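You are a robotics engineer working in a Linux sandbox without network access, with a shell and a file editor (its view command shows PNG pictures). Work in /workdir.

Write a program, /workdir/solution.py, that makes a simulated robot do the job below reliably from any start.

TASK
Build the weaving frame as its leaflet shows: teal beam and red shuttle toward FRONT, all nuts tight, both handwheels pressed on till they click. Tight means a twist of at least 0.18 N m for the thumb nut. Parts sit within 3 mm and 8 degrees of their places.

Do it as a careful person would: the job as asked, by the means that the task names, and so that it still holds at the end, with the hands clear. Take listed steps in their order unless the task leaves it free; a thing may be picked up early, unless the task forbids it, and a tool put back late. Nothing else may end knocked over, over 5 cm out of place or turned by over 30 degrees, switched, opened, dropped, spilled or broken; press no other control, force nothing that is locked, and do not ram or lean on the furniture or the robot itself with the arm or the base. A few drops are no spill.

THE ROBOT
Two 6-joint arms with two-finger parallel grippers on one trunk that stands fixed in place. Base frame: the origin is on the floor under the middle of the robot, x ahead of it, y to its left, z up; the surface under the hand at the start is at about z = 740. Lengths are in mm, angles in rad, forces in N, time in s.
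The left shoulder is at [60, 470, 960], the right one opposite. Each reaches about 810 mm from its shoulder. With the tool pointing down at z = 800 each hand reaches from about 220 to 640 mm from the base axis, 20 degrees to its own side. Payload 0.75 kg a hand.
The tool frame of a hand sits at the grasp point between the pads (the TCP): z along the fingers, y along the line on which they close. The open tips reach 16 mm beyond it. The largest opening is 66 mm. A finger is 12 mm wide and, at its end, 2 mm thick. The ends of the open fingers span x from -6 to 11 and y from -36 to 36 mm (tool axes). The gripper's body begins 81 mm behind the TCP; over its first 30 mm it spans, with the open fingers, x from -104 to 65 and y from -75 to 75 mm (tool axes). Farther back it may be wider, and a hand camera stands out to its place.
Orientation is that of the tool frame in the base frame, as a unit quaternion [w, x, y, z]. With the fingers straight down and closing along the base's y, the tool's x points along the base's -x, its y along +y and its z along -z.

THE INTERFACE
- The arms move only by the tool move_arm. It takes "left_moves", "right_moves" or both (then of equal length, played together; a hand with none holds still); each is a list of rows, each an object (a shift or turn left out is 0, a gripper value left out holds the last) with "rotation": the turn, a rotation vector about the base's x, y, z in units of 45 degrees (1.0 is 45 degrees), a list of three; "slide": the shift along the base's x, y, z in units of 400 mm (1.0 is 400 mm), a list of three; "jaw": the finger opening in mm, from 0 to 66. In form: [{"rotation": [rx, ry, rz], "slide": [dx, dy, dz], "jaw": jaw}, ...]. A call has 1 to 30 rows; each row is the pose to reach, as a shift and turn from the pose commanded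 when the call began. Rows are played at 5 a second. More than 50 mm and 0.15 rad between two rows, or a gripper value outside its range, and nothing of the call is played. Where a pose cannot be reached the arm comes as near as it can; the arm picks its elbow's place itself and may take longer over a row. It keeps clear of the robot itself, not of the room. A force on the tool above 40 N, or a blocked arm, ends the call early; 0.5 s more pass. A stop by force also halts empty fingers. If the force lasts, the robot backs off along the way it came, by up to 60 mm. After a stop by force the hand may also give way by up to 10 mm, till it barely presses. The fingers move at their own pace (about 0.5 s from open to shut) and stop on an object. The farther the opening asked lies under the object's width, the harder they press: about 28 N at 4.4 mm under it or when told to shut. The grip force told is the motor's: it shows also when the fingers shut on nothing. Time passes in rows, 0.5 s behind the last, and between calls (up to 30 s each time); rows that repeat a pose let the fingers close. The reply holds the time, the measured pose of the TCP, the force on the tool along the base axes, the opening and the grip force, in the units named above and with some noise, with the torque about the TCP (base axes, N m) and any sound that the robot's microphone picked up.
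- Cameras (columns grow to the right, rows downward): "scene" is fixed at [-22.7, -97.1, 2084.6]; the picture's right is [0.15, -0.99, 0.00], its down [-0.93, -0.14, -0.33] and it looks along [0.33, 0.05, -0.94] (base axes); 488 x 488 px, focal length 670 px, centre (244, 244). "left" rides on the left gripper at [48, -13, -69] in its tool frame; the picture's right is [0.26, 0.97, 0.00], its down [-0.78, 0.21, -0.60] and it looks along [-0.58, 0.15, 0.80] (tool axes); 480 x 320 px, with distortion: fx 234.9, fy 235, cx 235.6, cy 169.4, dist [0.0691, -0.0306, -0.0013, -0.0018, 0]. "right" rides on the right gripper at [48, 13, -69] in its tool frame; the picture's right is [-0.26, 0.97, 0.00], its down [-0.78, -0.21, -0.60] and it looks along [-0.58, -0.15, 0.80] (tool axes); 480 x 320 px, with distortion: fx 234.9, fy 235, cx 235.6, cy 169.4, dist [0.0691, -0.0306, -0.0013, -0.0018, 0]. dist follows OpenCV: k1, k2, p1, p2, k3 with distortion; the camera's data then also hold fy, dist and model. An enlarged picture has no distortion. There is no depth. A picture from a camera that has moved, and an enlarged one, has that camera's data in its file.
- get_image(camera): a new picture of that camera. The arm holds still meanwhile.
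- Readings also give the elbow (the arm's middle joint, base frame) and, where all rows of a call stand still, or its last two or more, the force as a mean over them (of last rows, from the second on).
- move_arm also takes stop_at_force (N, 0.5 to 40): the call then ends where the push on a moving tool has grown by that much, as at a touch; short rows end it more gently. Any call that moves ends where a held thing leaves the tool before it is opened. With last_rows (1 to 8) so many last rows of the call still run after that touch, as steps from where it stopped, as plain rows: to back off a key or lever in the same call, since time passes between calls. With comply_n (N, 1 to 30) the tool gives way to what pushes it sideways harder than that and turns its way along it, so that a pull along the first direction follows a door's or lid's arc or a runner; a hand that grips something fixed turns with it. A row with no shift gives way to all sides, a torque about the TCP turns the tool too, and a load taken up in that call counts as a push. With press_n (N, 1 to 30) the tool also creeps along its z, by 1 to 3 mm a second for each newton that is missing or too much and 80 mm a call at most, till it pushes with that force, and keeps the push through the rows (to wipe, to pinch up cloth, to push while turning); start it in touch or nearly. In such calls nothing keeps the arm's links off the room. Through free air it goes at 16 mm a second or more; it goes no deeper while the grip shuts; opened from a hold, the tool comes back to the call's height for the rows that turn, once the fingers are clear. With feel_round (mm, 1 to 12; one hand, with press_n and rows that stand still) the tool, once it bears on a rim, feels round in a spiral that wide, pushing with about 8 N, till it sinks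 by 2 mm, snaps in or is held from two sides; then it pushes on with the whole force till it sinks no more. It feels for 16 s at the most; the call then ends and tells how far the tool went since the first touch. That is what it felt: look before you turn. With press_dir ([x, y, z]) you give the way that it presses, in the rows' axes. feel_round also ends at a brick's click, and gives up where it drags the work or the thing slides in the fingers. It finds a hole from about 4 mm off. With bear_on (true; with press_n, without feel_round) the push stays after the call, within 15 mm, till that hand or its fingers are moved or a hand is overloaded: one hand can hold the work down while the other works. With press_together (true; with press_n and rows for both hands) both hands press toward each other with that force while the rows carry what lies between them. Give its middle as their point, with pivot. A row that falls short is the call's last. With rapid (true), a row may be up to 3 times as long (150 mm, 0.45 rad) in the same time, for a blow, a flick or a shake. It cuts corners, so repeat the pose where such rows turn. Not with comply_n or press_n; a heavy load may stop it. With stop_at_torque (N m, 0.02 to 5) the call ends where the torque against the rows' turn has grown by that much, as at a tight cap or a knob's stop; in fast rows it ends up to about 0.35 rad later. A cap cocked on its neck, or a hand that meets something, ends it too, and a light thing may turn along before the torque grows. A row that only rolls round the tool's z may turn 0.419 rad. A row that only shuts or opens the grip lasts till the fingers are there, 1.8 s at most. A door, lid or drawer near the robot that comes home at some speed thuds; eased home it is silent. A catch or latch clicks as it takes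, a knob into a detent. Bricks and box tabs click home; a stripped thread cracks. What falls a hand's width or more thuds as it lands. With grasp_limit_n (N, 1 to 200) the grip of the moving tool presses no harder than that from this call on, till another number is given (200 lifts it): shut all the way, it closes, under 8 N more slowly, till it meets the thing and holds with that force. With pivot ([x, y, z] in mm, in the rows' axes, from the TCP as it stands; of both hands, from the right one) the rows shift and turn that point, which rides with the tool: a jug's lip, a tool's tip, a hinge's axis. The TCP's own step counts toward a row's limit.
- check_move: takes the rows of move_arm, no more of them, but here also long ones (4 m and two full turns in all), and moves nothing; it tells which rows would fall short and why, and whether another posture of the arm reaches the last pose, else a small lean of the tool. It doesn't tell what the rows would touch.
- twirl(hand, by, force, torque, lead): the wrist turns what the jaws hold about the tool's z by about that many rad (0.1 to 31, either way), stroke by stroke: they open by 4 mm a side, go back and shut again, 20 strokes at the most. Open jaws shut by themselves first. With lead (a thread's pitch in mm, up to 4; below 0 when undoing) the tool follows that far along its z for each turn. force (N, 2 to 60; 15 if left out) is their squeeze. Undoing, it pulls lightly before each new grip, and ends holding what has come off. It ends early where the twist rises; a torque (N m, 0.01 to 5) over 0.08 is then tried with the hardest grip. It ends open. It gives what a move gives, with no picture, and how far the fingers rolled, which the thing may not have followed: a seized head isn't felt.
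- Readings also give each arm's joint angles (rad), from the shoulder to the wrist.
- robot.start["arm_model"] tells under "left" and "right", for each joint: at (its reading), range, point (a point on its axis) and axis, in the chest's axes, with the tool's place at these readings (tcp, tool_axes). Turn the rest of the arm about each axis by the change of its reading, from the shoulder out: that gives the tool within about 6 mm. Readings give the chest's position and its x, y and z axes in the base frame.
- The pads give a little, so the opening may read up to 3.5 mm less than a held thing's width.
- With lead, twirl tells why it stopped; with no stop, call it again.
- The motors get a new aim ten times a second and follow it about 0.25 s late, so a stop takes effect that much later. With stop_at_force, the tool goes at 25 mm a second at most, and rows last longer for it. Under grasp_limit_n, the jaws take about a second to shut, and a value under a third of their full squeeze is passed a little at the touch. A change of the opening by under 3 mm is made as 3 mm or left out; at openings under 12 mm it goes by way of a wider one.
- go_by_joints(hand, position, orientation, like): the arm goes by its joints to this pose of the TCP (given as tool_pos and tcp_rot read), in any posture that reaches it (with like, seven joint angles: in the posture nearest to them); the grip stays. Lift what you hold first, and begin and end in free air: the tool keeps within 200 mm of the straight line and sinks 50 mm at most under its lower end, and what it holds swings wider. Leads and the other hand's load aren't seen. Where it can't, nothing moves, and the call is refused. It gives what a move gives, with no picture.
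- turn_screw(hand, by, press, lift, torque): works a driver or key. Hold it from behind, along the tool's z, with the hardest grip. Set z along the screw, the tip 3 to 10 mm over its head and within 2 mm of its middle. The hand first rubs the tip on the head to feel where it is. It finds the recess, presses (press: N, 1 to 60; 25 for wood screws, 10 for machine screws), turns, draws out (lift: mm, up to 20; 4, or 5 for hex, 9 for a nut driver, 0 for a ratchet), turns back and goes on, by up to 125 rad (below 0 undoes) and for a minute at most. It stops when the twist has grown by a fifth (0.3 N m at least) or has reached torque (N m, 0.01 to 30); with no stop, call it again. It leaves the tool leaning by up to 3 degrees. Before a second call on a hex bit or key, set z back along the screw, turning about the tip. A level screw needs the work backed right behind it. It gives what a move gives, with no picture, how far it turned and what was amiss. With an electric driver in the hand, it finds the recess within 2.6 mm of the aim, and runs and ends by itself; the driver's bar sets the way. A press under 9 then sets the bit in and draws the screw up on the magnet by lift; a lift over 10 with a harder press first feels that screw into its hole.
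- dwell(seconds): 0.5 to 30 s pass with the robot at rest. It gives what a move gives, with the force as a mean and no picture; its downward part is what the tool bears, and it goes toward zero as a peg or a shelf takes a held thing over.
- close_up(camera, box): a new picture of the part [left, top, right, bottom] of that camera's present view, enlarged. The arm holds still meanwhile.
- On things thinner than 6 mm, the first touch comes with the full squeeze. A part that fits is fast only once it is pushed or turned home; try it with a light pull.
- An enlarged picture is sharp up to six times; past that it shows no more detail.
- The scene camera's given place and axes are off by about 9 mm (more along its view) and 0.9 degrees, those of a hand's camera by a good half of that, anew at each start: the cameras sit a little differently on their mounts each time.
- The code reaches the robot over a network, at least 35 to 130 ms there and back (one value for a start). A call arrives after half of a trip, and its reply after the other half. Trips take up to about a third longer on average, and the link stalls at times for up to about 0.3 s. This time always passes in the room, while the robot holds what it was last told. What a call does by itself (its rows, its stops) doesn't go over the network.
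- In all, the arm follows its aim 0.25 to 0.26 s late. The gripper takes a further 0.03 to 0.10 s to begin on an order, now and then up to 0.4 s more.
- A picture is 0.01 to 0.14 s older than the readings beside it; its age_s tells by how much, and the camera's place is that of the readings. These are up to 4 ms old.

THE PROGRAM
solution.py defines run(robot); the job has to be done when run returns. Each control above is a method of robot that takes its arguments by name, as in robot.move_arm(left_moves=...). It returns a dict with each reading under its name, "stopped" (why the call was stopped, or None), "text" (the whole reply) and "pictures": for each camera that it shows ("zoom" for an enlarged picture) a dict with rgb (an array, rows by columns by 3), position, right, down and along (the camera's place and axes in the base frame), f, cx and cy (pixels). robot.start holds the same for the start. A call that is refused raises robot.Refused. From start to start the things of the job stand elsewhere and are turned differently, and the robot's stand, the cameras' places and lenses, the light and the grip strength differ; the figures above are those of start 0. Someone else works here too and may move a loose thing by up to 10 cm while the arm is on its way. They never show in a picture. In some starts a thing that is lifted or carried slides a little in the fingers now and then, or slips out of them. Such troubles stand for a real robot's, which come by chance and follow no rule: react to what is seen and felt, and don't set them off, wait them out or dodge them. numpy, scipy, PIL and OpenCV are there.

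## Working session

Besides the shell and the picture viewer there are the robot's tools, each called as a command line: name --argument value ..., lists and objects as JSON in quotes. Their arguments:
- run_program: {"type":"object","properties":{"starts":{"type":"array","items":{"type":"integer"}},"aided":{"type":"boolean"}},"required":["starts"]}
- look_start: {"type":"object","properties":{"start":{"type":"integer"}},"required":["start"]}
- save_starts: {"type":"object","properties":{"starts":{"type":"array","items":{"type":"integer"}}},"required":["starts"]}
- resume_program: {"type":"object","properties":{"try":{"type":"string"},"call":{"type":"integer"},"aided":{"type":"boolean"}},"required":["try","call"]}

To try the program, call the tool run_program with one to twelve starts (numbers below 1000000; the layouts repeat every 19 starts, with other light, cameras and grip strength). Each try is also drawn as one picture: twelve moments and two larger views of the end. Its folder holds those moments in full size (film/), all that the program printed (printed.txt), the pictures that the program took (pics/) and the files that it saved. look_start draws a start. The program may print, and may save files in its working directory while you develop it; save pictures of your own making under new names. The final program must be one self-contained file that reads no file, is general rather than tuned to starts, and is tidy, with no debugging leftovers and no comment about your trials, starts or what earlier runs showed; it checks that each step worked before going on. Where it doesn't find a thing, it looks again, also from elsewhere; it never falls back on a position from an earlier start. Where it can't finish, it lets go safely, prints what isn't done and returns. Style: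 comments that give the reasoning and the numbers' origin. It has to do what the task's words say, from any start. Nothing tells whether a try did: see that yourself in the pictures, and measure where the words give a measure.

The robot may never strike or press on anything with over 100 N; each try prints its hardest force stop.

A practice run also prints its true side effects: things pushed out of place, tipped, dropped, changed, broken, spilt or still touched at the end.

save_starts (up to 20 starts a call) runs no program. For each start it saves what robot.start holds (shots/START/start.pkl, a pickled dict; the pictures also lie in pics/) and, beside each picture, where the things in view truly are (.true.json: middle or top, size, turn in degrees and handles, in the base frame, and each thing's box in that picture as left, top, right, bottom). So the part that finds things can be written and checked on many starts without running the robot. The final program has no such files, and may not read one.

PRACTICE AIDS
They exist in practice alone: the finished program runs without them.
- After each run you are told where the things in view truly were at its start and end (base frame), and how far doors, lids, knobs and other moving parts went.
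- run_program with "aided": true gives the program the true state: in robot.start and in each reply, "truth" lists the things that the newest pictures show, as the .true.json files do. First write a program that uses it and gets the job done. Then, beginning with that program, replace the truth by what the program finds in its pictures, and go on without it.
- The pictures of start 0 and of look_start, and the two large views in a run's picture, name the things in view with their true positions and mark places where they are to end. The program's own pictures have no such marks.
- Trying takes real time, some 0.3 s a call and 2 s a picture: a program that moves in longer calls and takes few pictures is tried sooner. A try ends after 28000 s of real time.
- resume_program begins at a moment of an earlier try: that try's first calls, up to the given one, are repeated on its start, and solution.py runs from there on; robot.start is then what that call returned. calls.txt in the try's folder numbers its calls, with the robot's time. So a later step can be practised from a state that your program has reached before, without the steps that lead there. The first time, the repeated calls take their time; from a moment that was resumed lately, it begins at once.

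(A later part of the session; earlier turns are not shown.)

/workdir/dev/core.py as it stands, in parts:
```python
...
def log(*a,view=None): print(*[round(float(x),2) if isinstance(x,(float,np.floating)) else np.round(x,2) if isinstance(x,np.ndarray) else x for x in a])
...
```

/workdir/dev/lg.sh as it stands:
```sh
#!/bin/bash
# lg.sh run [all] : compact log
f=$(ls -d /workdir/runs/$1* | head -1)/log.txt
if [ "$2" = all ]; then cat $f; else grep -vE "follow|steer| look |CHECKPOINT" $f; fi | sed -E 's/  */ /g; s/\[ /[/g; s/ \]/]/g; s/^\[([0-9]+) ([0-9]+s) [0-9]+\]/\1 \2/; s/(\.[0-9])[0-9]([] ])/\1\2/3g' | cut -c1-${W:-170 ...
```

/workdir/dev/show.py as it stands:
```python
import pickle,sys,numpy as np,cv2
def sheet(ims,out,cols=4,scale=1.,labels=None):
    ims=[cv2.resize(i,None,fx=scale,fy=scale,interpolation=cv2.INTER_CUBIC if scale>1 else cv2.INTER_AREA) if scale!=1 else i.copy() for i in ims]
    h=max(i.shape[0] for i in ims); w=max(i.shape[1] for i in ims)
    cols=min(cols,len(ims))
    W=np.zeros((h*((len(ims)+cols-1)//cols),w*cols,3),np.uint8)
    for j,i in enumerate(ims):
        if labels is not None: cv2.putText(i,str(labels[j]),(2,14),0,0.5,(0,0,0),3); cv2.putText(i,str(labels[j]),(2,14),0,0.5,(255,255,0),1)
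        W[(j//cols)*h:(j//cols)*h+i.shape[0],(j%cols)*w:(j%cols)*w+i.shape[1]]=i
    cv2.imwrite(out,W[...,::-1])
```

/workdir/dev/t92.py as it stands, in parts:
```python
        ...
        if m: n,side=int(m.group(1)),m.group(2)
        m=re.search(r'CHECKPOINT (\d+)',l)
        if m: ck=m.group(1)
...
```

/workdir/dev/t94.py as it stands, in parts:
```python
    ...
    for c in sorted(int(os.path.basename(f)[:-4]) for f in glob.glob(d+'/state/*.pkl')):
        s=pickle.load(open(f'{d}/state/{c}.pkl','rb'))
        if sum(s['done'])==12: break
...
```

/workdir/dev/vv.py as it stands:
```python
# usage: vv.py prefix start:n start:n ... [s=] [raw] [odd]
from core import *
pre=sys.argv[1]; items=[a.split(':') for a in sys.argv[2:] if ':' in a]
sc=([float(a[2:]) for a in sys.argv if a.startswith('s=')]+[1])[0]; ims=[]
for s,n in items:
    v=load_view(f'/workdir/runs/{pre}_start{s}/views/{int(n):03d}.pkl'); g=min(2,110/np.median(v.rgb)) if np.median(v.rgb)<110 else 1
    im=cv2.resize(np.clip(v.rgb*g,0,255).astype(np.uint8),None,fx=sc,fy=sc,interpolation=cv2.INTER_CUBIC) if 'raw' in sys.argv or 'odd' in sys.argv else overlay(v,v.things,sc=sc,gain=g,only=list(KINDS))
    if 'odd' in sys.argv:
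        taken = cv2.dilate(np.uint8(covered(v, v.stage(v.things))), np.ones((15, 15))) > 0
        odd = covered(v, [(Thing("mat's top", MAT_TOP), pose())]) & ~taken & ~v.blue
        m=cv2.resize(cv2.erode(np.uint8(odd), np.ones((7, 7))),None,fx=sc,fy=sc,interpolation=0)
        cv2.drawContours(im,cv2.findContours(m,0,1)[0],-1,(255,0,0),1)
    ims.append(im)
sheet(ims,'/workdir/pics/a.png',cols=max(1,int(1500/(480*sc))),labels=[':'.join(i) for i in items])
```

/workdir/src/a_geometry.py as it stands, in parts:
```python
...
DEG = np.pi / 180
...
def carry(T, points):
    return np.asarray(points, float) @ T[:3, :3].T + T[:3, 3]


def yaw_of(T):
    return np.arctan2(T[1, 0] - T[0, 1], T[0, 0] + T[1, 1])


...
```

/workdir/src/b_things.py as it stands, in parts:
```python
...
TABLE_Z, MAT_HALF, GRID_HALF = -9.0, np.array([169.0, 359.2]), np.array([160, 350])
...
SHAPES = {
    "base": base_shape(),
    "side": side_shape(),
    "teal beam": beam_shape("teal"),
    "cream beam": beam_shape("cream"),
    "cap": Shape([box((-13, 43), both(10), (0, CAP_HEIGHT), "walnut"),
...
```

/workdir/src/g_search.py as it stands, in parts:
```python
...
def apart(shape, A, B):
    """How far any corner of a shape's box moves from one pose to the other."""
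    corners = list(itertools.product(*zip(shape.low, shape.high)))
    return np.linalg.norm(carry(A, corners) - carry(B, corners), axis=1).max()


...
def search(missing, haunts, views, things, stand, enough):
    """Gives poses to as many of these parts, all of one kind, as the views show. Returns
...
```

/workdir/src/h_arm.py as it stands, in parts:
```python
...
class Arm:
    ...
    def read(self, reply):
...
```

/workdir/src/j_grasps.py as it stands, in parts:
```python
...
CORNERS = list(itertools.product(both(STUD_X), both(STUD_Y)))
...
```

View /workdir/runs/062_start98/film.png

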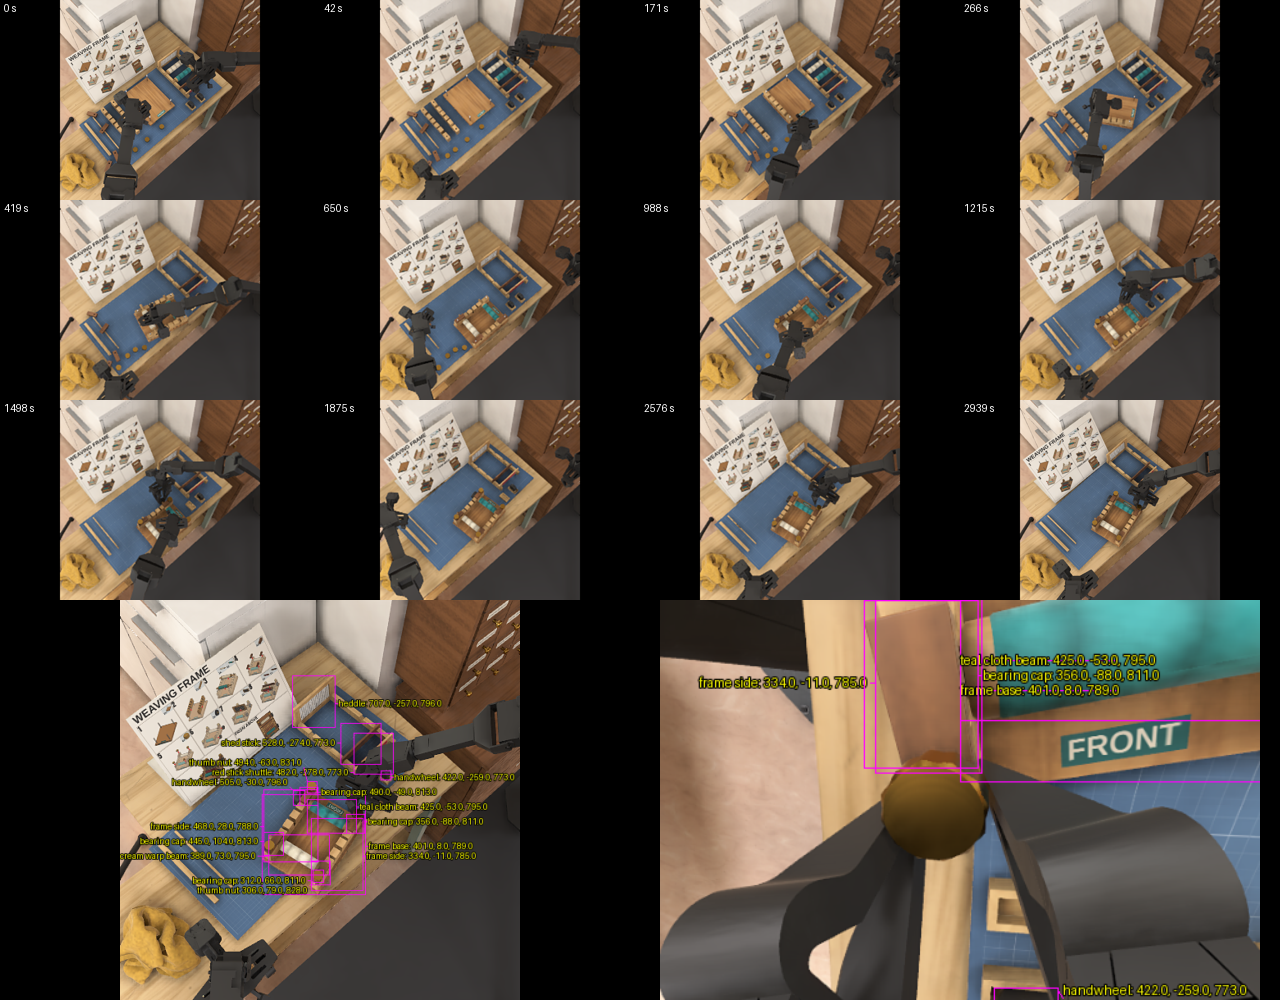

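```bash
cd /workdir/dev; W=150 ./lg.sh 062_start98 | grep -E "MOVE|TROUBLE|PLAN|>>|measured|found" | cut -c1-150
```

```text
2 3s >> None taken
45 57s found base 0.94 [35.1 0.2 40.9] [0. -0. 1.] 0
45 57s found side 1.05 [40.1 216.7 22.1] [0. 0.02 1.] 1
45 57s found side 1.04 [40. 155.3 22.4] [0. 0. 1.] -1
45 57s found teal beam 0.91 [27.2 -251. 21.6] [0.01 0. 1.] 0
45 57s found cream beam 0.95 [93.1 -251. 21.8] [0.01 -0. 1.] 0
45 57s found heddle 0.82 [148. -244.7 47.] [0.01 -0. 1.] 0
45 57s found shuttle 0.87 [-75. -244.8 24.1] [-0. -0.01 1.] 0
45 57s found shed stick 0.91 [-27.9 -245.1 24.2] [-0.01 0. 1.] 0
45 57s found wheel 0.85 [-134. -150. 23.4] [-0. 0.01 1.] 0
45 57s found wheel 0.77 [-134.1 -220. 23.3] [-0. 0.02 1.] 0
45 57s found nut 0.89 [-121.9 46.3 8.6] [-0. -0. 1.] -1
45 57s found nut 0.86 [-125. 146.3 8.4] [-0. -0.01 1.] -178
45 57s found nut 0.83 [-125. 270.1 8.7] [0. -0. 1.] -1
45 57s found nut 0.81 [-126. 223.1 8.7] [-0. -0. 1.] 1
45 57s found cap 1.12 [63.6 273.8 10.5] [0.01 -0.0 1.] -72
45 57s found cap 1.03 [171.2 273.8 2.4] [0.16 -0. 0.9] 30
45 57s found cap 1.02 [-89.5 312.2 7.5] [0.15 -0.0 0.9] 166
45 57s found cap 1.0 [-102.4 372.4 1.3] [0.02 0.11 0.9] 119
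64 118s found cap 1.16 [-89.6 312.3 7.2] [0.15 -0.0 0.9] 166
64 118s found cap 1.11 [63.6 273.7 10.6] [0.01 -0.0 1.] -72
64 118s found cap 1.07 [-102.3 372.1 1.7] [-0. 0.1 1.] 119
64 118s found cap 1.05 [171.1 273.8 2.5] [0.16 -0. 0.9] 30
64 118s MOVE side left 2.32 to [0. 70.] lean [0.26 0. -0.9]
87 162s PLAN [(-23, 11, 40), (-73, 43, 76), (-96, 45, 90)] ['nut', 'nut'] 44.68
87 162s MOVE nut left 2.18 to [-140.01 337.0 0.0] lean [0.2 0. -0.9]
106 191s PLAN [(3, 77, -15), (-52, -8, -52), (-33, 27, -66), (-97, 13, -90)] ['nut'] 43.39
106 191s MOVE nut left 3.16 to [-147.36 181.3 0.0] lean [0.2 0. -0.9]
124 213s PLAN [(-23, 11, 40), (-78, 11, 80), (-92, 13, 88)] [] 45.34
161 258s measured [-1.25 3.65 -32.8]
161 258s PLAN [(-80, 17, 78), (-91, 12, 86)] [] 47.13
207 310s measured [-2.96 -0. -20.37]
207 310s MOVE side left 2.77 to [0. -70.] lean [0.5 0. -0.87]
236 351s MOVE teal beam right 2.21 to [-66. 0.] lean [0. -0.26 -0.9]
274 394s MOVE cream beam right 2.45 to [66. 0.] lean [0. -0.26 -0.9]
314 433s MOVE cap left 2.17 to [95. 70.] lean [0.26 0. -0.9]
361 487s MOVE cap left 2.39 to [-95. 70.] lean [-0.26 0. -0.9]
401 543s MOVE cap left 2.23 to [95. -70.] lean [0.26 0. -0.9]
456 608s PLAN [(-100, 31, 91)] [] 27.26
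475 631s measured [-2.29 1.65 -29.0]
475 631s MOVE cap left 7.94 to [-35.54 210.9 6.] lean [0. -0.7 -0.7]
494 667s MOVE cap left 3.92 to [-95. -70.] lean [-0.5 0. -0.87]
539 721s MOVE nut left 2.28 to [95. -70.] lean [0. 0. -1.]
636 889s >> 'stopped in row 7 (left hand): the torque grew by the amount asked; the commanded pose is now the measured one' stopped in row 7 (left han
640 893s MOVE nut left 2.29 to [95. 70.] lean [0. 0. -1.]
721 1046s >> 'stopped in row 5 (left hand): the torque grew by the amount asked; the commanded pose is now the measured one' stopped in row 5 (left ha
725 1049s MOVE nut left 4.53 to [-107.21 21.8 16.3] lean [0.2 0. -0.9]
754 1098s MOVE nut right 2.35 to [-95. -70.] lean [0. 0. -1.]
844 1251s >> 'stopped in row 10 (right hand): the torque grew by the amount asked; the commanded pose is now the measured one' stopped in row 10 (righ
849 1257s MOVE nut left 4.52 to [-112.34 19.7 15.5] lean [0.2 0. -0.9]
868 1285s MOVE nut right 2.34 to [-95. 70.] lean [0. 0. -1.]
963 1447s >> 'stopped in row 9 (right hand): the torque grew by the amount asked; the commanded pose is now the measured one' stopped in row 9 (right 
967 1451s MOVE wheel right 2.89 to [-66. -89.] lean [0. 0.26 -0.9]
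1014 1530s >> None heard: snap
1020 1540s PLAN [(-92, 21, 114)] [] 10.13
1049 1596s measured [2.07 -2.4 -292.78]
1049 1596s PLAN [(-43, 38, 128)] [] 9.6
1051 1617s TROUBLE something unknown lies on the mat 
1067 1644s found wheel 0.69 [-90.8 -229.6 19.8] [0. -0. 1.] 4
1083 1688s found shuttle 0.51 [11.6 -247. 24.6] [-0.02 0.0 1.] 3
1083 1688s PLAN [(-43, 38, 128)] [] 9.78
1085 1724s TROUBLE something unknown lies on the mat 
1099 1745s found shed stick 0.52 [-34.6 -250.7 24.2] [-0. -0.01 1.] 3
1099 1745s PLAN [(-43, 38, 128)] [] 9.6
1119 1802s measured [-30.65 -19.42 -503.9]
1119 1802s PLAN [(-34, 13, 127)] [] 9.69
1121 1818s TROUBLE something unknown lies on the mat 
1138 1846s found wheel 0.72 [-65.8 -230.8 19.9] [-0. 0. 1.] 5
1156 1894s found shed stick 0.87 [36.6 -244.1 23.9] [-0.02 0. 1.] 4
1156 1894s PLAN [(-34, 13, 127)] [] 9.73
1158 1918s TROUBLE something unknown lies on the mat 
1166 1927s PLAN [(-63, 67, 118)] [] 9.77
1186 1967s >> 'stopped in row 2 (left hand): the arm was blocked; the commanded pose is now the measured one' stopped in row 2 (left hand): the arm wa
1193 1975s measured [-16.95 -36.64 -286.9]
1193 1975s PLAN [(-44, 27, 127)] [] 9.78
1215 2022s measured [-25.85 1.21 -441.4]
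1215 2022s PLAN [(-63, 63, 116)] [] 9.79
1218 2042s TROUBLE something unknown lies on the mat 
1226 2059s PLAN [(-47, 11, 122)] [] 9.96
1247 2097s measured [-22.94 16.8 -348.92]
1247 2097s PLAN [(-46, 10, 122)] [] 9.88
1249 2114s TROUBLE something unknown lies on the mat 
1257 2123s PLAN [(-63, 63, 116)] [] 9.8
1277 2157s >> 'stopped in row 2 (left hand): the arm was blocked; the commanded pose is now the measured one' stopped in row 2 (left hand): the arm wa
1284 2166s measured [-13.41 -16.87 -198.7]
1284 2166s PLAN [(-49, 27, 127)] [] 9.81
1287 2189s TROUBLE something unknown lies on the mat 
1300 2212s found wheel 0.72 [-55.5 -230.6 20.5] [-0. 0. 1.] 5
1300 2212s PLAN [(-34, 17, 128)] [] 10.03
1322 2249s >> 'stopped in row 1 (right hand): the arm was blocked; the commanded pose is now the measured one' stopped in row 1 (right hand): the arm 
1328 2256s measured [-44.34 25.21 -388.7]
1328 2256s PLAN [(-54, 25, 126)] [] 9.89
1348 2292s measured [-24.41 17.68 -342.8]
1348 2292s PLAN [(-61, 50, 117)] [] 9.59
1365 2321s measured [-16.29 -8.3 -198.7]
1365 2321s PLAN [(-53, 25, 125)] [] 9.58
1385 2358s measured [-25.81 16.73 -343.1]
1385 2358s PLAN [(-54, 24, 126)] [] 9.65
1406 2389s measured [-24.51 17.27 -344.1]
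1406 2389s PLAN [(-54, 25, 126)] [] 9.89
1427 2428s measured [-25.45 17.25 -345.3]
1427 2428s PLAN [(-54, 25, 126)] [] 10.0
1448 2464s measured [-23.34 15.74 -346.9]
1448 2464s PLAN [(-53, 24, 125)] [] 10.08
1469 2501s measured [-25.56 17.31 -342.3]
1469 2501s PLAN [(-54, 24, 126)] [] 9.6
1490 2533s measured [-25.12 17.16 -344.4]
1490 2533s PLAN [(-54, 25, 126)] [] 10.03
1510 2563s measured [-24.37 16.76 -344.6]
1510 2563s PLAN [(-54, 25, 126)] [] 9.6
1531 2595s measured [-24.99 15.99 -344.3]
1531 2595s PLAN [(-54, 24, 126)] [] 10.04
1551 2625s measured [-23.84 16.13 -346.1]
1551 2625s PLAN [(-53, 23, 126)] [] 9.96
1576 2661s measured [-24.65 16.68 -345.2]
1576 2661s PLAN [(-53, 23, 126)] [] 9.96
1596 2691s measured [-24.89 16.77 -344.5]
1596 2691s PLAN [(-54, 23, 126)] [] 9.96
1616 2721s measured [-24.69 16.41 -343.3]
1616 2721s PLAN [(-53, 22, 126)] [] 9.91
1638 2758s measured [-24.87 16.93 -344.9]
1638 2758s PLAN [(-54, 22, 126)] [] 9.92
1659 2790s measured [-24.43 16.99 -342.9]
1659 2790s PLAN [(-53, 23, 126)] [] 9.91
1678 2820s measured [-25.38 17.36 -347.8]
1678 2820s PLAN [(-54, 23, 125)] [] 9.67
1699 2852s measured [-24.32 16.15 -342.3]
1699 2852s PLAN [(-54, 22, 126)] [] 9.92
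1719 2881s measured [-25.17 16.46 -345.9]
1719 2881s PLAN [(-54, 22, 126)] [] 9.62
1740 2913s measured [-24.72 17.12 -342.9]
1740 2913s PLAN [(-54, 22, 126)] [] 9.92
```

```bash
cd /workdir/dev; W=150 ./lg.sh 062_start98 | awk '$1>=1014 && $1<=1125' | cut -c1-130; grep -n "#[0-9]* look" ../runs/062_start98/log.txt | awk '{print $1,$4,$6}' | tr -d '[' | awk -F: '{print $2}' | awk '$1>=965 && $1<=1125' | tr '\n' ';'
```

```text
1014 1530s >> None heard: snap
1014 1530s shoved 18 ['snap'] [9.61 -7.87 1.7] [-8.4 -1.3 22.3] [-3.1 1.6 0.6 -4.3 11.9 7.2]
1015 1533s shoved 1 ['snap'] [3.9 2.32 -1.46] [-0.8 0.5 24.5] [-3.2 0.5 2.8 3.5 -4.9 0.0]
1015 1533s pushed ['snap'] [0.42 3.21 2.8] [3.9 2.3 -1.4]
1020 1540s measure base 14 tries 0 0.8 [-1.66 -0.23 0.0 0.2 -0.4 2.5]
1020 1540s measure wheel 1 tries 0 0.86 [1.09 -0.7 -0.2 0.2 6.1 -14.0]
1020 1540s SEATED? wheel True 1.66 [1.09 -0.7 -0.2 0.2 6.1 -14.0]
1020 1540s PLAN [(-92, 21, 114)] [] 10.13
1024 1564s measure base 14 tries 0 0.91 [0.24 -0.0 -0.0 0.2 -0.0 -0.7]
1024 1564s odd 0.0
1029 1569s reached [0.49 0.53 -0.6]
1030 1574s drag 0 [8.27 -5.53 50.4] [-0.2 -0.6 4.1] 0.0 20.2
1031 1575s drag 0 [7.98 -3.78 1.6] [-3.9 0.9 1.9] -0.2 20.2
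1032 1576s drag 0 [8.15 -3.33 -16.6] [-5.9 0.9 1.8] -0.2 20.5
1033 1577s drag 0 [6.07 -1.55 -25.6] [-6.2 -0.8 1.6] 0.1 20.5
1034 1578s drag 1 [13.37 -5.46 33.3] [-10.6 -1.6 3.6] 0.2 20.5
1035 1579s drag 2 [6.75 -1.29 63.8] [-11.1 -4.2 7.] 0.1 20.7
1036 1580s drag 2 [6.57 -0.96 9.5] [-13.3 -5.5 5.4] -0.1 20.9
1037 1581s drag 2 [5.54 -0.51 -2.1] [-14.7 -5.8 5.4] -0.0 20.9
1038 1582s drag 2 [5.51 -0.53 -9.6] [-16.6 -5.1 4.6] -0.0 21.1
1039 1583s drag 2 [5.51 -0.49 -15.9] [-17.9 -4.4 1.8] -0.1 21.2
1040 1584s drag 3 [14.38 -4.67 28.5] [-23.3 -9.8 6.6] 0.1 21.6
1041 1585s drag 6 [12.59 -3.72 189.3] [-9.4 -4.4 -0.9] 0.3 20.9
1042 1586s drag 6 [9.98 -3.4 33.94] [-17.5 -4.8 4.1] -0.4 21.8
1043 1587s drag 6 [9.93 -3.84 -8.5] [-23.5 -6.0 3.9] -0.4 22.7
1044 1588s dragged [-18.55 5.22 -96.1]
1047 1591s measure base 14 tries 12 0.09 [1.98 0.1 -0.0 0.0 -0. -34.3]
1049 1596s frame 0.9 [21.43 -7.6 -0.93 0.6 -15.9 -197.5]
1049 1596s measure base 14 tries 0 0.85 [-0.81 -0.0 -0.2 0.0 -0.2 0.8]
1049 1596s measured [2.07 -2.4 -292.78]
1049 1596s PLAN [(-43, 38, 128)] [] 9.6
1051 1617s measure base 14 tries 0 0.91 [0.34 -1.0 0. 0.0 -0.1 -2.1]
1051 1617s odd 1026.36
1051 1617s TROUBLE something unknown lies on the mat 
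1057 1624s frame 0.87 [0.84 1.1 -0.5 0.7 -24.6 3.3]
1057 1624s measure base 14 tries 0 0.82 [-0.56 -0.0 -0.1 0.3 -0.3 -2.6]
1058 1627s lagging [-1.33 -4.75 -3.2 -2.9 9.3 1.8] [0.4 0.0 2.1 -0.0 0.9 2.8]
1060 1629s measure shuttle 1 tries 6 0.04 [-0. -0.28 0.0 -0.0 0.3 -0.1]
1063 1637s measure shuttle 1 tries 30 0.04 [-1.28 0.8 -0.3 -7.8 55.7 21.8]
1063 1637s measure wheel 1 tries 6 0.02 [-0.21 -0.1 0. 0.7 -0.0 -4.6]
1065 1639s measure wheel 1 tries 30 0.05 [0.46 -0.2 0.1 -0.2 -0.3 -16.3]
1067 1644s found wheel 0.69 [-90.8 -229.6 19.8] [0. -0. 1.] 4
1083 1688s found shuttle 0.51 [11.6 -247. 24.6] [-0.02 0.0 1.] 3
1083 1688s PLAN [(-43, 38, 128)] [] 9.78
1085 1724s measure base 14 tries 0 0.9 [-0.44 -0.27 -0.0 0.0 -0.1 1.6]
1085 1724s odd 427.02
1085 1724s TROUBLE something unknown lies on the mat 
1091 1731s frame 0.87 [0.94 0.5 -0.0 -0.7 -25.2 -0.0]
1091 1731s measure base 14 tries 0 0.85 [-0.91 -0.1 -0.1 0.1 -0.3 -3.6]
1092 1734s lagging [-2.8 -1.1 -4.09 -6.86 10.9 -2.9] [0.5 0.0 2.1 -0.0 0.9 2.7]
1094 1736s measure shed stick 1 tries 6 0.49 [-3.07 -4.5 0.2 -5.4 -17.1 -1.9]
1097 1743s measure shed stick 1 tries 27 0.22 [-5.06 -1.4 -1.5 -34.5 -79.3 39.7]
1097 1743s measure wheel 1 tries 6 0.34 [-1.77 0.7 0.0 -4.3 -0.2 -15.2]
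1099 1745s measure wheel 1 tries 8 0.6 [-1.81 2.59 -0.3 -83.2 -5.5 -66.0]
1099 1745s found shed stick 0.52 [-34.6 -250.7 24.2] [-0. -0.01 1.] 3
1099 1745s PLAN [(-43, 38, 128)] [] 9.6
1101 1777s measure base 14 tries 0 0.86 [-0.44 -0.5 -0.1 0.2 -0.0 3.1]
1101 1777s odd 97.55
1105 1781s reached [-0.67 -0.08 -0.6]
1106 1787s drag 0 [9.97 -1.23 45.4] [-1.7 -0.8 3.4] 0.0 20.2
1107 1788s drag 0 [9.89 -0.79 4.2] [-5.8 -1.4 4.6] -0.2 20.3
1108 1789s drag 0 [9.75 -0.87 -16.0] [-13.1 -9.1 8.4] -0.0 20.9
1109 1790s drag 0 [9.63 -0.9 -29.32] [-18.5 -11.0 10.6] 0.0 21.2
1110 1790s drag 0 [9.64 -0.73 -26.5] [-22.3 -13.9 9.3] 0.3 21.6
1111 1792s drag 1 [14.04 -1.87 37.7] [-15.0 -6.4 0.9] 0.3 22.0
1112 1792s drag 2 [10.08 -0.97 76.7] [-23.1 -12. 7.1] 0.0 21.8
1113 1793s drag 2 [9.67 -2.13 -7.5] [-28.3 -14.0 10.4] 0.0 22.5
1114 1795s dragged [-44.31 -13.77 -378.2]
1117 1798s measure base 14 tries 3 0.84 [13.86 -6.6 -0.1 -0.6 -0.4 -124.1]
1119 1802s frame 0.93 [0.65 1.0 -0.4 1.5 -18.3 0.1]
1119 1802s measure base 14 tries 0 0.89 [-0.85 -0.0 -0.0 0.0 -0.4 -1.6]
1119 1802s measured [-30.65 -19.42 -503.9]
1119 1802s PLAN [(-34, 13, 127)] [] 9.69
1121 1818s measure base 14 tries 0 0.81 [-0.46 -0.4 -0.0 0.1 -0.0 1.5]
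1121 1818s odd 761.33
1121 1818s TROUBLE something unknown lies on the mat 
965 #143 right;970 #144 right;978 #145 right;986 #146 right;1001 #147 right;1020 #148 right;1024 #149 right;1047 #150 right;1049 #151 right;1051 #152 right;1057 #153 right;1060 #154 right;1063 #155 right;1065 #156 right;1067 #157 right;1069 #158 right;1071 #159 right;1074 #160 left;1076 #161 left;1078 #162 left;1080 #163 left;1083 #164 right;1085 #165 right;1091 #166 right;1094 #167 right;1097 #168 right;1099 #169 right;1101 #170 right;1117 #171 right;1119 #172 right;1121 #173 right;
```

```bash
cd /workdir/dev; python vv.py 062 98:148 98:149 98:150 98:151 98:153 98:154 s=1.5
```

```text
(no output)
```

View /workdir/pics/a.png

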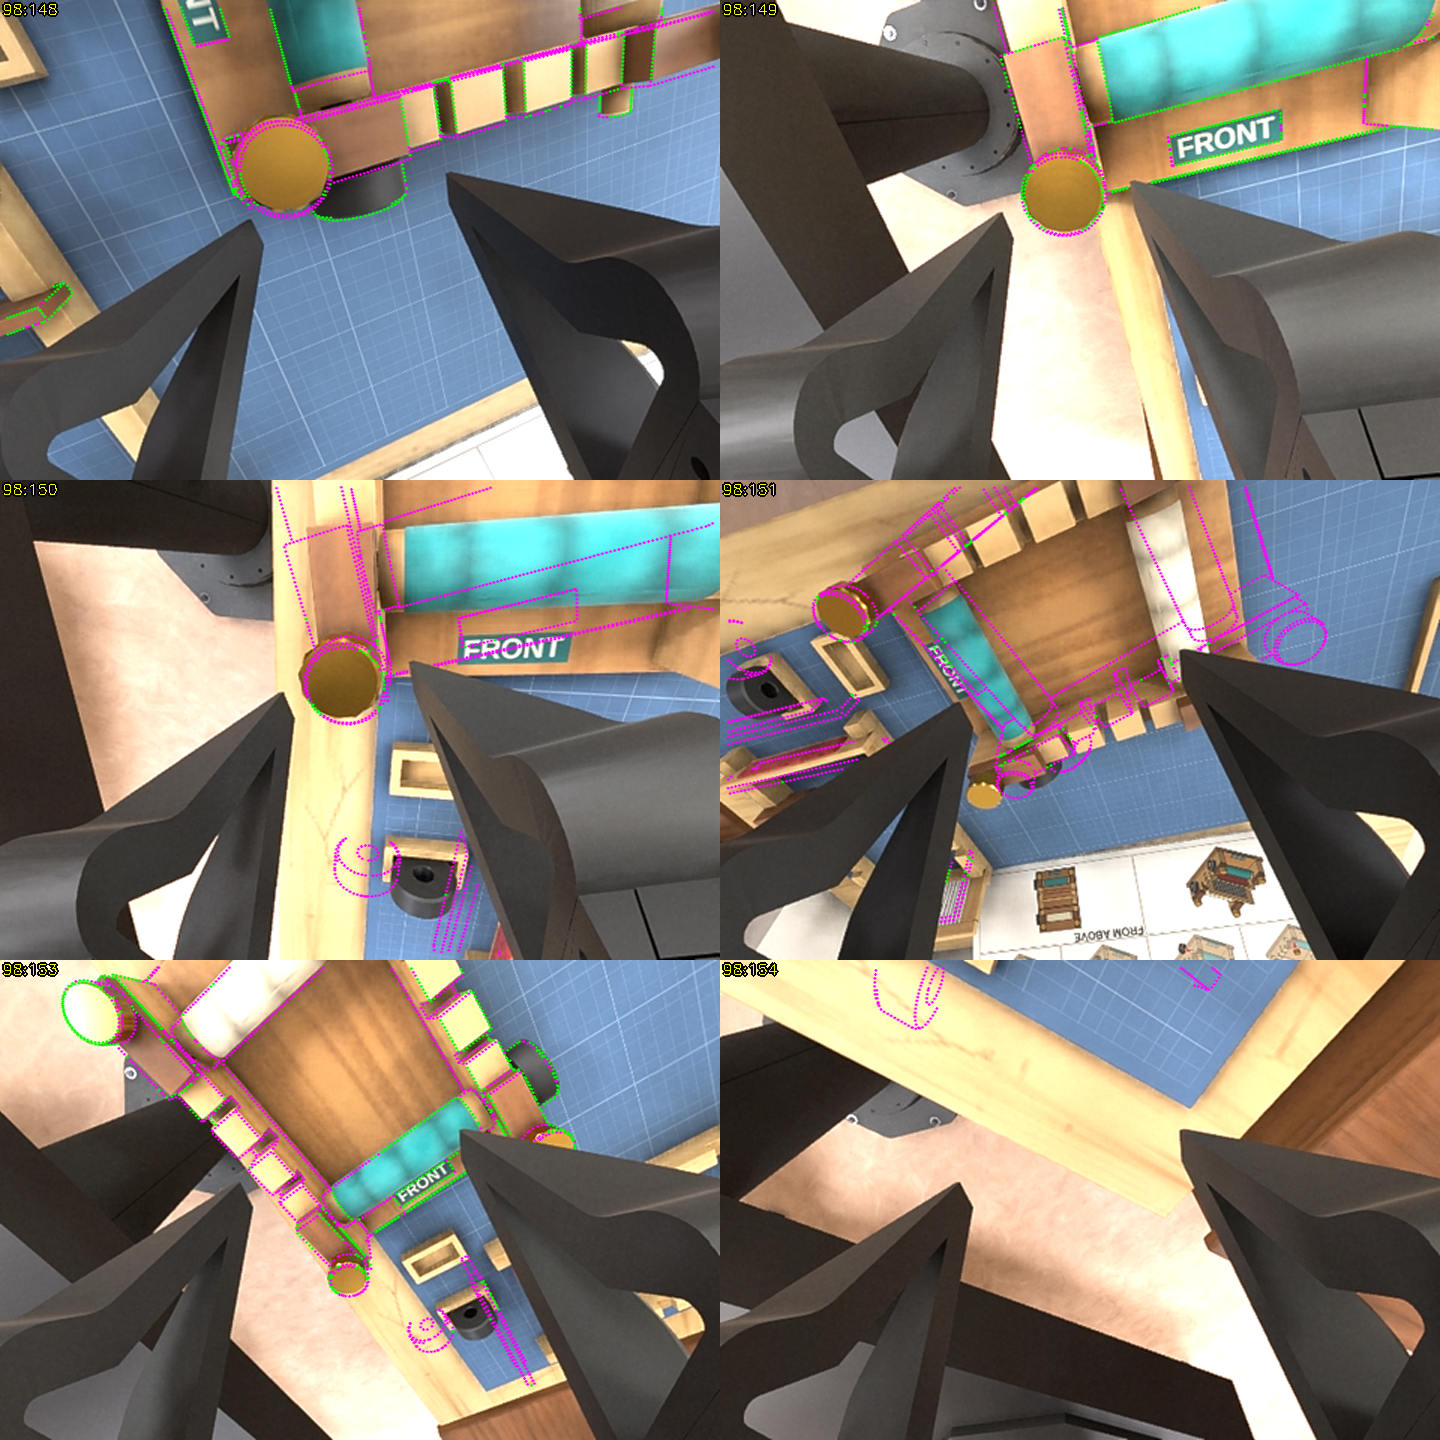

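```bash
cd /workdir/dev; cat > t95.py <<'EOF'
from core import *
rows=[]
for d in sorted(glob.glob('/workdir/runs/05[3-9]*')+glob.glob('/workdir/runs/06*')):
    if not os.path.exists(d+'/log.txt'): continue
    L=open(d+'/log.txt').read().splitlines(); ck=None; F=[]; pend=None
    def edge(c):
        s=pickle.load(open(f'{d}/state/{c}.pkl','rb')); T=s['parts'][0]['T']
        p=carry(T,np.array(CORNERS)); return (MAT_HALF[0]-np.abs(p[:,0]).max()),T,sum(s['done'])
    for l in L:
        m=re.search(r'CHECKPOINT (\d+)',l)
        if m:
            ck=m.group(1)
            if pend:
                try:
                    a,b=edge(pend[0]),edge(ck)
                    rows.append((a[0],b[0],pend[1],pend[2],d[-11:],pend[0],a[2],(b[1]-a[1])[0,3]))
                except Exception as e: pass
                pend=None
        m=re.search(r' drag \d+ \[.*?\] \[(.*?)\]',l)
        if m: F.append(np.hypot(*[float(x) for x in m.group(1).split()][:2]))
        m=re.search(r'measured \[(.*?)\]',l)
        if m and F: pend=(ck,max(F),[round(float(x)) for x in m.group(1).split()]); F=[]
print(len(rows))
for r in sorted(rows):
    if (r[0]<14 or r[2]>19) and not (r[4]=='062_start98' and int(r[5])>1130): print(f'from {r[0]:.0f} to {r[1]:.0f} F {r[2]:.0f} dx {r[7]:.0f}',*r[3:7])
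print(np.percentile([r[2] for r in rows if r[0]>14],[50,90,99]))
print(np.sort(np.round([r[1] for r in rows if r[4]!='062_start98']))[:60])
EOF
python t95.py
```

```text
0Traceback (most recent call last):
  File "/workdir/dev/t95.py", line 26, in <module>
    print(np.percentile([r[2] for r in rows if r[0]>14],[50,90,99]))
          ~~~~~~~~~~~~~^^^^^^^^^^^^^^^^^^^^^^^^^^^^^^^^^^^^^^^^^^^^
    return _quantile_unchecked(
        a, q, axis, out, overwrite_input, method, keepdims, weights)
    return _ureduce(a,
                    func=_quantile_ureduce_func,
    ...<5 lines>...
                    overwrite_input=overwrite_input,
                    method=method)
    r = func(a, **kwargs)
    result = _quantile(arr,
                       quantiles=q,
    ...<2 lines>...
                       out=out,
                       weights=wgt)
    slices_having_nans = np.isnan(arr[-1, ...])
                                  ~~~^^^^^^^^^
IndexError: index -1 is out of bounds for axis 0 with size 0
```

```bash
cd /workdir/dev; grep -m3 -E "drag [0-9]|measured" ../runs/062_start98/log.txt; grep -m2 "measured" ../runs/062_start98/log.txt; grep -n "CORNERS" ../src/*.py | head -4; sed -i 's/except Exception as e: pass/except FileNotFoundError: pass/' t95.py; python t95.py 2>&1 | tail -5
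```

```text
[139 235s 393]    drag 0 [-7.29  6.98 49.6 ] [-0.6  0.8  1.1] -0.06 19.4
[140 236s 397]    drag 0 [-4.96  3.03 21.66] [ 9.67 -8.93  1.04] -0.12 19.4
[141 237s 402]    drag 1 [-9.84  4.46 47.03] [ 8.17 -9.52  1.33] -0.15 19.4
[161 258s 470]   measured [ -1.25   3.65 -32.89]
[207 310s 606]   measured [ -2.96  -0.   -20.37]
../src/h_arm.py:12:HAND_CORNERS = np.r_[BODY.corners, list(itertools.product((-2, 8), both(35), [FINGER_TIP]))]
../src/h_arm.py:93:        hand = HAND_CORNERS @ tool[..., [0, 2], :3].swapaxes(-1, -2) + tool[..., None, [0, 2], 3]
../src/j_grasps.py:144:CORNERS = list(itertools.product(both(STUD_X), both(STUD_Y)))
../src/j_grasps.py:148:    [("cap", flat(x, y, SIDE_TOP, np.pi * (x > 0))) for x, y in CORNERS],
    p=carry(T,np.array(CORNERS)); return (MAT_HALF[0]-np.abs(p[:,0]).max()),T,sum(s['done'])
  File "/workdir/src/a_geometry.py", line 53, in carry
    return np.asarray(points, float) @ T[:3, :3].T + T[:3, 3]
           ~~~~~~~~~~~~~~~~~~~~~~~~~~^~~~~~~~~~~~~
ValueError: matmul: Input operand 1 has a mismatch in its core dimension 0, with gufunc signature (n?,k),(k,m?)->(n?,m?) (size 3 is different from 2)
```

```bash
cd /workdir/dev; sed -i 's/np.array(CORNERS))/np.c_[CORNERS,np.zeros(4)])/' t95.py; python t95.py 2>&1 | tail -75
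```

```text
130
from -59 to -12 F 21 dx 14 [-1, 2, -8] 060_start87 1190 14
from -30 to -2 F 25 dx 36 [2, -2, -293] 062_start98 1020 13
from -22 to -8 F 15 dx -12 [-1, 3, -18] 060_start79 810 11
from -21 to -3 F 10 dx 31 [4, 1, -57] 057_start66 941 13
from -16 to -8 F 22 dx 12 [7, 3, 33] 060_start87 909 13
from -12 to -16 F 17 dx 1 [-12, 10, 21] 060_start81 1009 13
from -8 to 27 F 11 dx 50 [2, 1, 36] 060_start87 935 13
from -5 to 53 F 16 dx 60 [0, -2, 2] 062_start96 1003 13
from -5 to -1 F 15 dx 17 [-3, -1, 38] 062_start96 767 11
from -5 to 16 F 14 dx 57 [-1, -2, -17] 060_start79 987 13
from -4 to -4 F 13 dx -19 [-2, 2, -29] 062_start98 456 7
from -3 to -2 F 27 dx 1 [-11, 34, 161] 062_start90 754 11
from -2 to 11 F 32 dx 16 [-31, -19, -504] 062_start98 1099 13
from -1 to 2 F 13 dx -4 [3, 0, 5] 057_start73 570 7
from -1 to -2 F 18 dx -4 [-1, 2, 7] 062_start92 1135 14
from -0 to 32 F 22 dx 34 [-3, 5, 37] 062_start91 957 14
from -0 to 53 F 14 dx 60 [0, -3, -26] 060_start83 765 11
from 1 to 0 F 14 dx 24 [0, 4, -7] 060_start77 708 10
from 2 to 20 F 11 dx 16 [1, 1, 29] 062_start95 443 7
from 2 to -0 F 24 dx -4 [-2, -1, 2] 057_start73 1188 15
from 4 to -1 F 12 dx -3 [-3, 0, 28] 057_start69 483 7
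from 6 to 0 F 12 dx -24 [-2, -4, 21] 060_start77 418 7
from 6 to 33 F 15 dx 49 [-2, -1, 0] 060_start78 412 7
from 6 to 16 F 13 dx -3 [1, 1, 14] 060_start76 438 7
from 6 to 35 F 15 dx 50 [1, 3, 10] 057_start67 482 7
from 7 to 6 F 19 dx 0 [1, 2, 25] 062_start97 487 7
from 8 to 2 F 14 dx -2 [1, 4, -1] 060_start83 639 10
from 8 to 17 F 15 dx 17 [4, -4, -33] 060_start85 904 12
from 8 to -1 F 14 dx -2 [-1, -1, 23] 062_start89 885 11
from 10 to 8 F 15 dx 8 [-9, -2, -32] 060_start85 871 12
from 10 to 3 F 12 dx -12 [2, 3, 4] 062_start88 393 7
from 12 to -21 F 17 dx -17 [-32, 13, 62] 057_start66 909 13
from 12 to 14 F 17 dx 2 [1, 0, 6] 062_start94 894 13
from 13 to 8 F 9 dx -18 [5, -3, -27] 062_start96 382 7
from 13 to -7 F 14 dx -16 [-3, 3, 39] 060_start81 481 7
from 13 to 36 F 11 dx 30 [2, 6, 42] 057_start63 355 6
[13.22734289 15.3418017  16.97567666]
[-21. -16. -12.  -8.  -8.  -7.  -5.  -3.  -3.  -2.  -2.  -2.  -2.  -2.  -1.  -1.  -1.  -1.   0.   0.   0.   0.   1.   2.   2.   2.   2.   3.   3.   4.   4.   4.   4.   6.   6.   6.   6.   6.   6.
   7.   7.   8.   8.   8.   8.   8.   9.  10.  12.  12.  12.  12.  12.  13.  13.  14.  14.  15.  15.  16.]
```

```bash
cd /workdir/dev; cat > t96.py <<'EOF'
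from core import *
for d in sys.argv[1:]:
    d='/workdir/runs/'+d; L=open(d+'/log.txt').read().splitlines(); out=[]; what=''; last=None
    for l in L:
        m=re.search(r'\] (MOVE \w+|PLAN|TROUBLE)',l)
        if m: what=m.group(1).replace('MOVE ','')
        m=re.search(r'CHECKPOINT (\d+)',l)
        if m:
            s=pickle.load(open(f'{d}/state/{m.group(1)}.pkl','rb')); T=s['parts'][0]['T']
            if T is None: continue
            p=carry(T,np.c_[CORNERS,np.zeros(4)]); e=MAT_HALF[0]-np.abs(p[:,0]).max()
            if last is not None and apart(SHAPES['base'],last,T)>4: out.append(f'{m.group(1)} {what}:({T[0,3]:.0f},{T[1,3]:.0f},{yaw_of(T)/DEG:.0f}) e{e:.0f}')
            last=T
    print(d[-11:],'; '.join(out[:22]))
EOF
python t96.py 062_start98 060_start87 060_start79 057_start66 062_start90 062_start96 062_start91; python - <<'EOF'
import json,glob
f=sorted(glob.glob('/workdir/shots/0/pics/*scene*.true.json'))[0]
d=json.load(open(f)); print([t for t in (d if isinstance(d,list) else d.get('things',d))][:1])
EOF
```

```text
062_start98 161 PLAN:(-25,15,38) e27; 207 PLAN:(-83,17,77) e-4; 475 PLAN:(-103,33,90) e-4; 640 nut:(-104,34,91) e-7; 725 nut:(-111,41,90) e-12; 849 nut:(-115,39,88) e-19; 967 nut:(-124,31,88) e-28; 1049 PLAN:(-90,18,97) e-2; 1119 PLAN:(-74,18,99) e11; 1193 PLAN:(-79,30,102) e2; 1215 PLAN:(-70,28,102) e11; 1284 PLAN:(-77,46,105) e1; 1328 PLAN:(-79,42,106) e-3
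060_start87 172 PLAN:(-24,11,38) e27; 202 PLAN:(-79,45,75) e-2; 679 nut:(-78,52,74) e-4; 777 nut:(-80,54,72) e-7; 866 nut:(-85,51,70) e-15; 935 PLAN:(-74,4,66) e-8; 963 PLAN:(-24,21,34) e27; 1052 TROUBLE:(-51,39,42) e0; 1109 TROUBLE:(-86,62,51) e-31; 1161 TROUBLE:(-118,65,59) e-58; 1217 PLAN:(-104,-1,86) e-12
060_start79 170 PLAN:(-25,12,37) e26; 200 PLAN:(-78,47,75) e-1; 571 nut:(-78,53,74) e-3; 659 TROUBLE:(-86,51,70) e-16; 772 TROUBLE:(-87,60,66) e-21; 836 PLAN:(-100,2,94) e-8; 947 nut:(-99,2,93) e-5; 1023 PLAN:(-42,67,124) e16
057_start66 233 PLAN:(-51,-4,-85) e40; 493 nut:(-50,-2,-86) e43; 587 nut:(-48,0,-88) e47; 693 nut:(-50,-0,-89) e47; 872 PLAN:(-71,5,-80) e12; 941 PLAN:(-88,33,-67) e-21; 964 PLAN:(-57,20,-50) e-3; 1444 TROUBLE:(-62,18,-53) e-6; 1791 TROUBLE:(-65,23,-54) e-8; 1800 TROUBLE:(-67,18,-57) e-9
062_start90 376 PLAN:(-42,-30,-18) e15; 396 PLAN:(-68,-4,-3) e2; 556 nut:(-70,-0,-5) e-2; 652 nut:(-68,6,-7) e-2; 754 nut:(-70,9,-6) e-3; 852 TROUBLE:(-73,5,-9) e-8; 917 TROUBLE:(-74,3,-10) e-11
062_start96 176 PLAN:(-73,35,98) e13; 403 PLAN:(-91,42,90) e8; 696 TROUBLE:(-97,43,89) e-1; 767 TROUBLE:(-100,42,87) e-5; 792 PLAN:(-82,-9,79) e-1; 1038 PLAN:(-25,96,103) e53; 1070 PLAN:(-55,122,120) e6
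062_start91 251 PLAN:(-23,17,-28) e29; 536 nut:(-24,18,-30) e28; 624 nut:(-23,26,-32) e28; 650 PLAN:(-51,110,-51) e4; 738 nut:(-57,111,-53) e-1; 773 TROUBLE:(-60,116,-51) e-5; 856 TROUBLE:(-55,121,-47) e-2; 989 PLAN:(-19,-0,-38) e32
[{'name': 'frame base', 'centre': [515.0, -30.0, 790.0], 'size': [172.0, 230.0, 82.0], 'yaw': -90.0, 'tilt': 0, 'foot_top_z': [749.0, 831.0], 'box': [197, 149, 293, 268]}]
```

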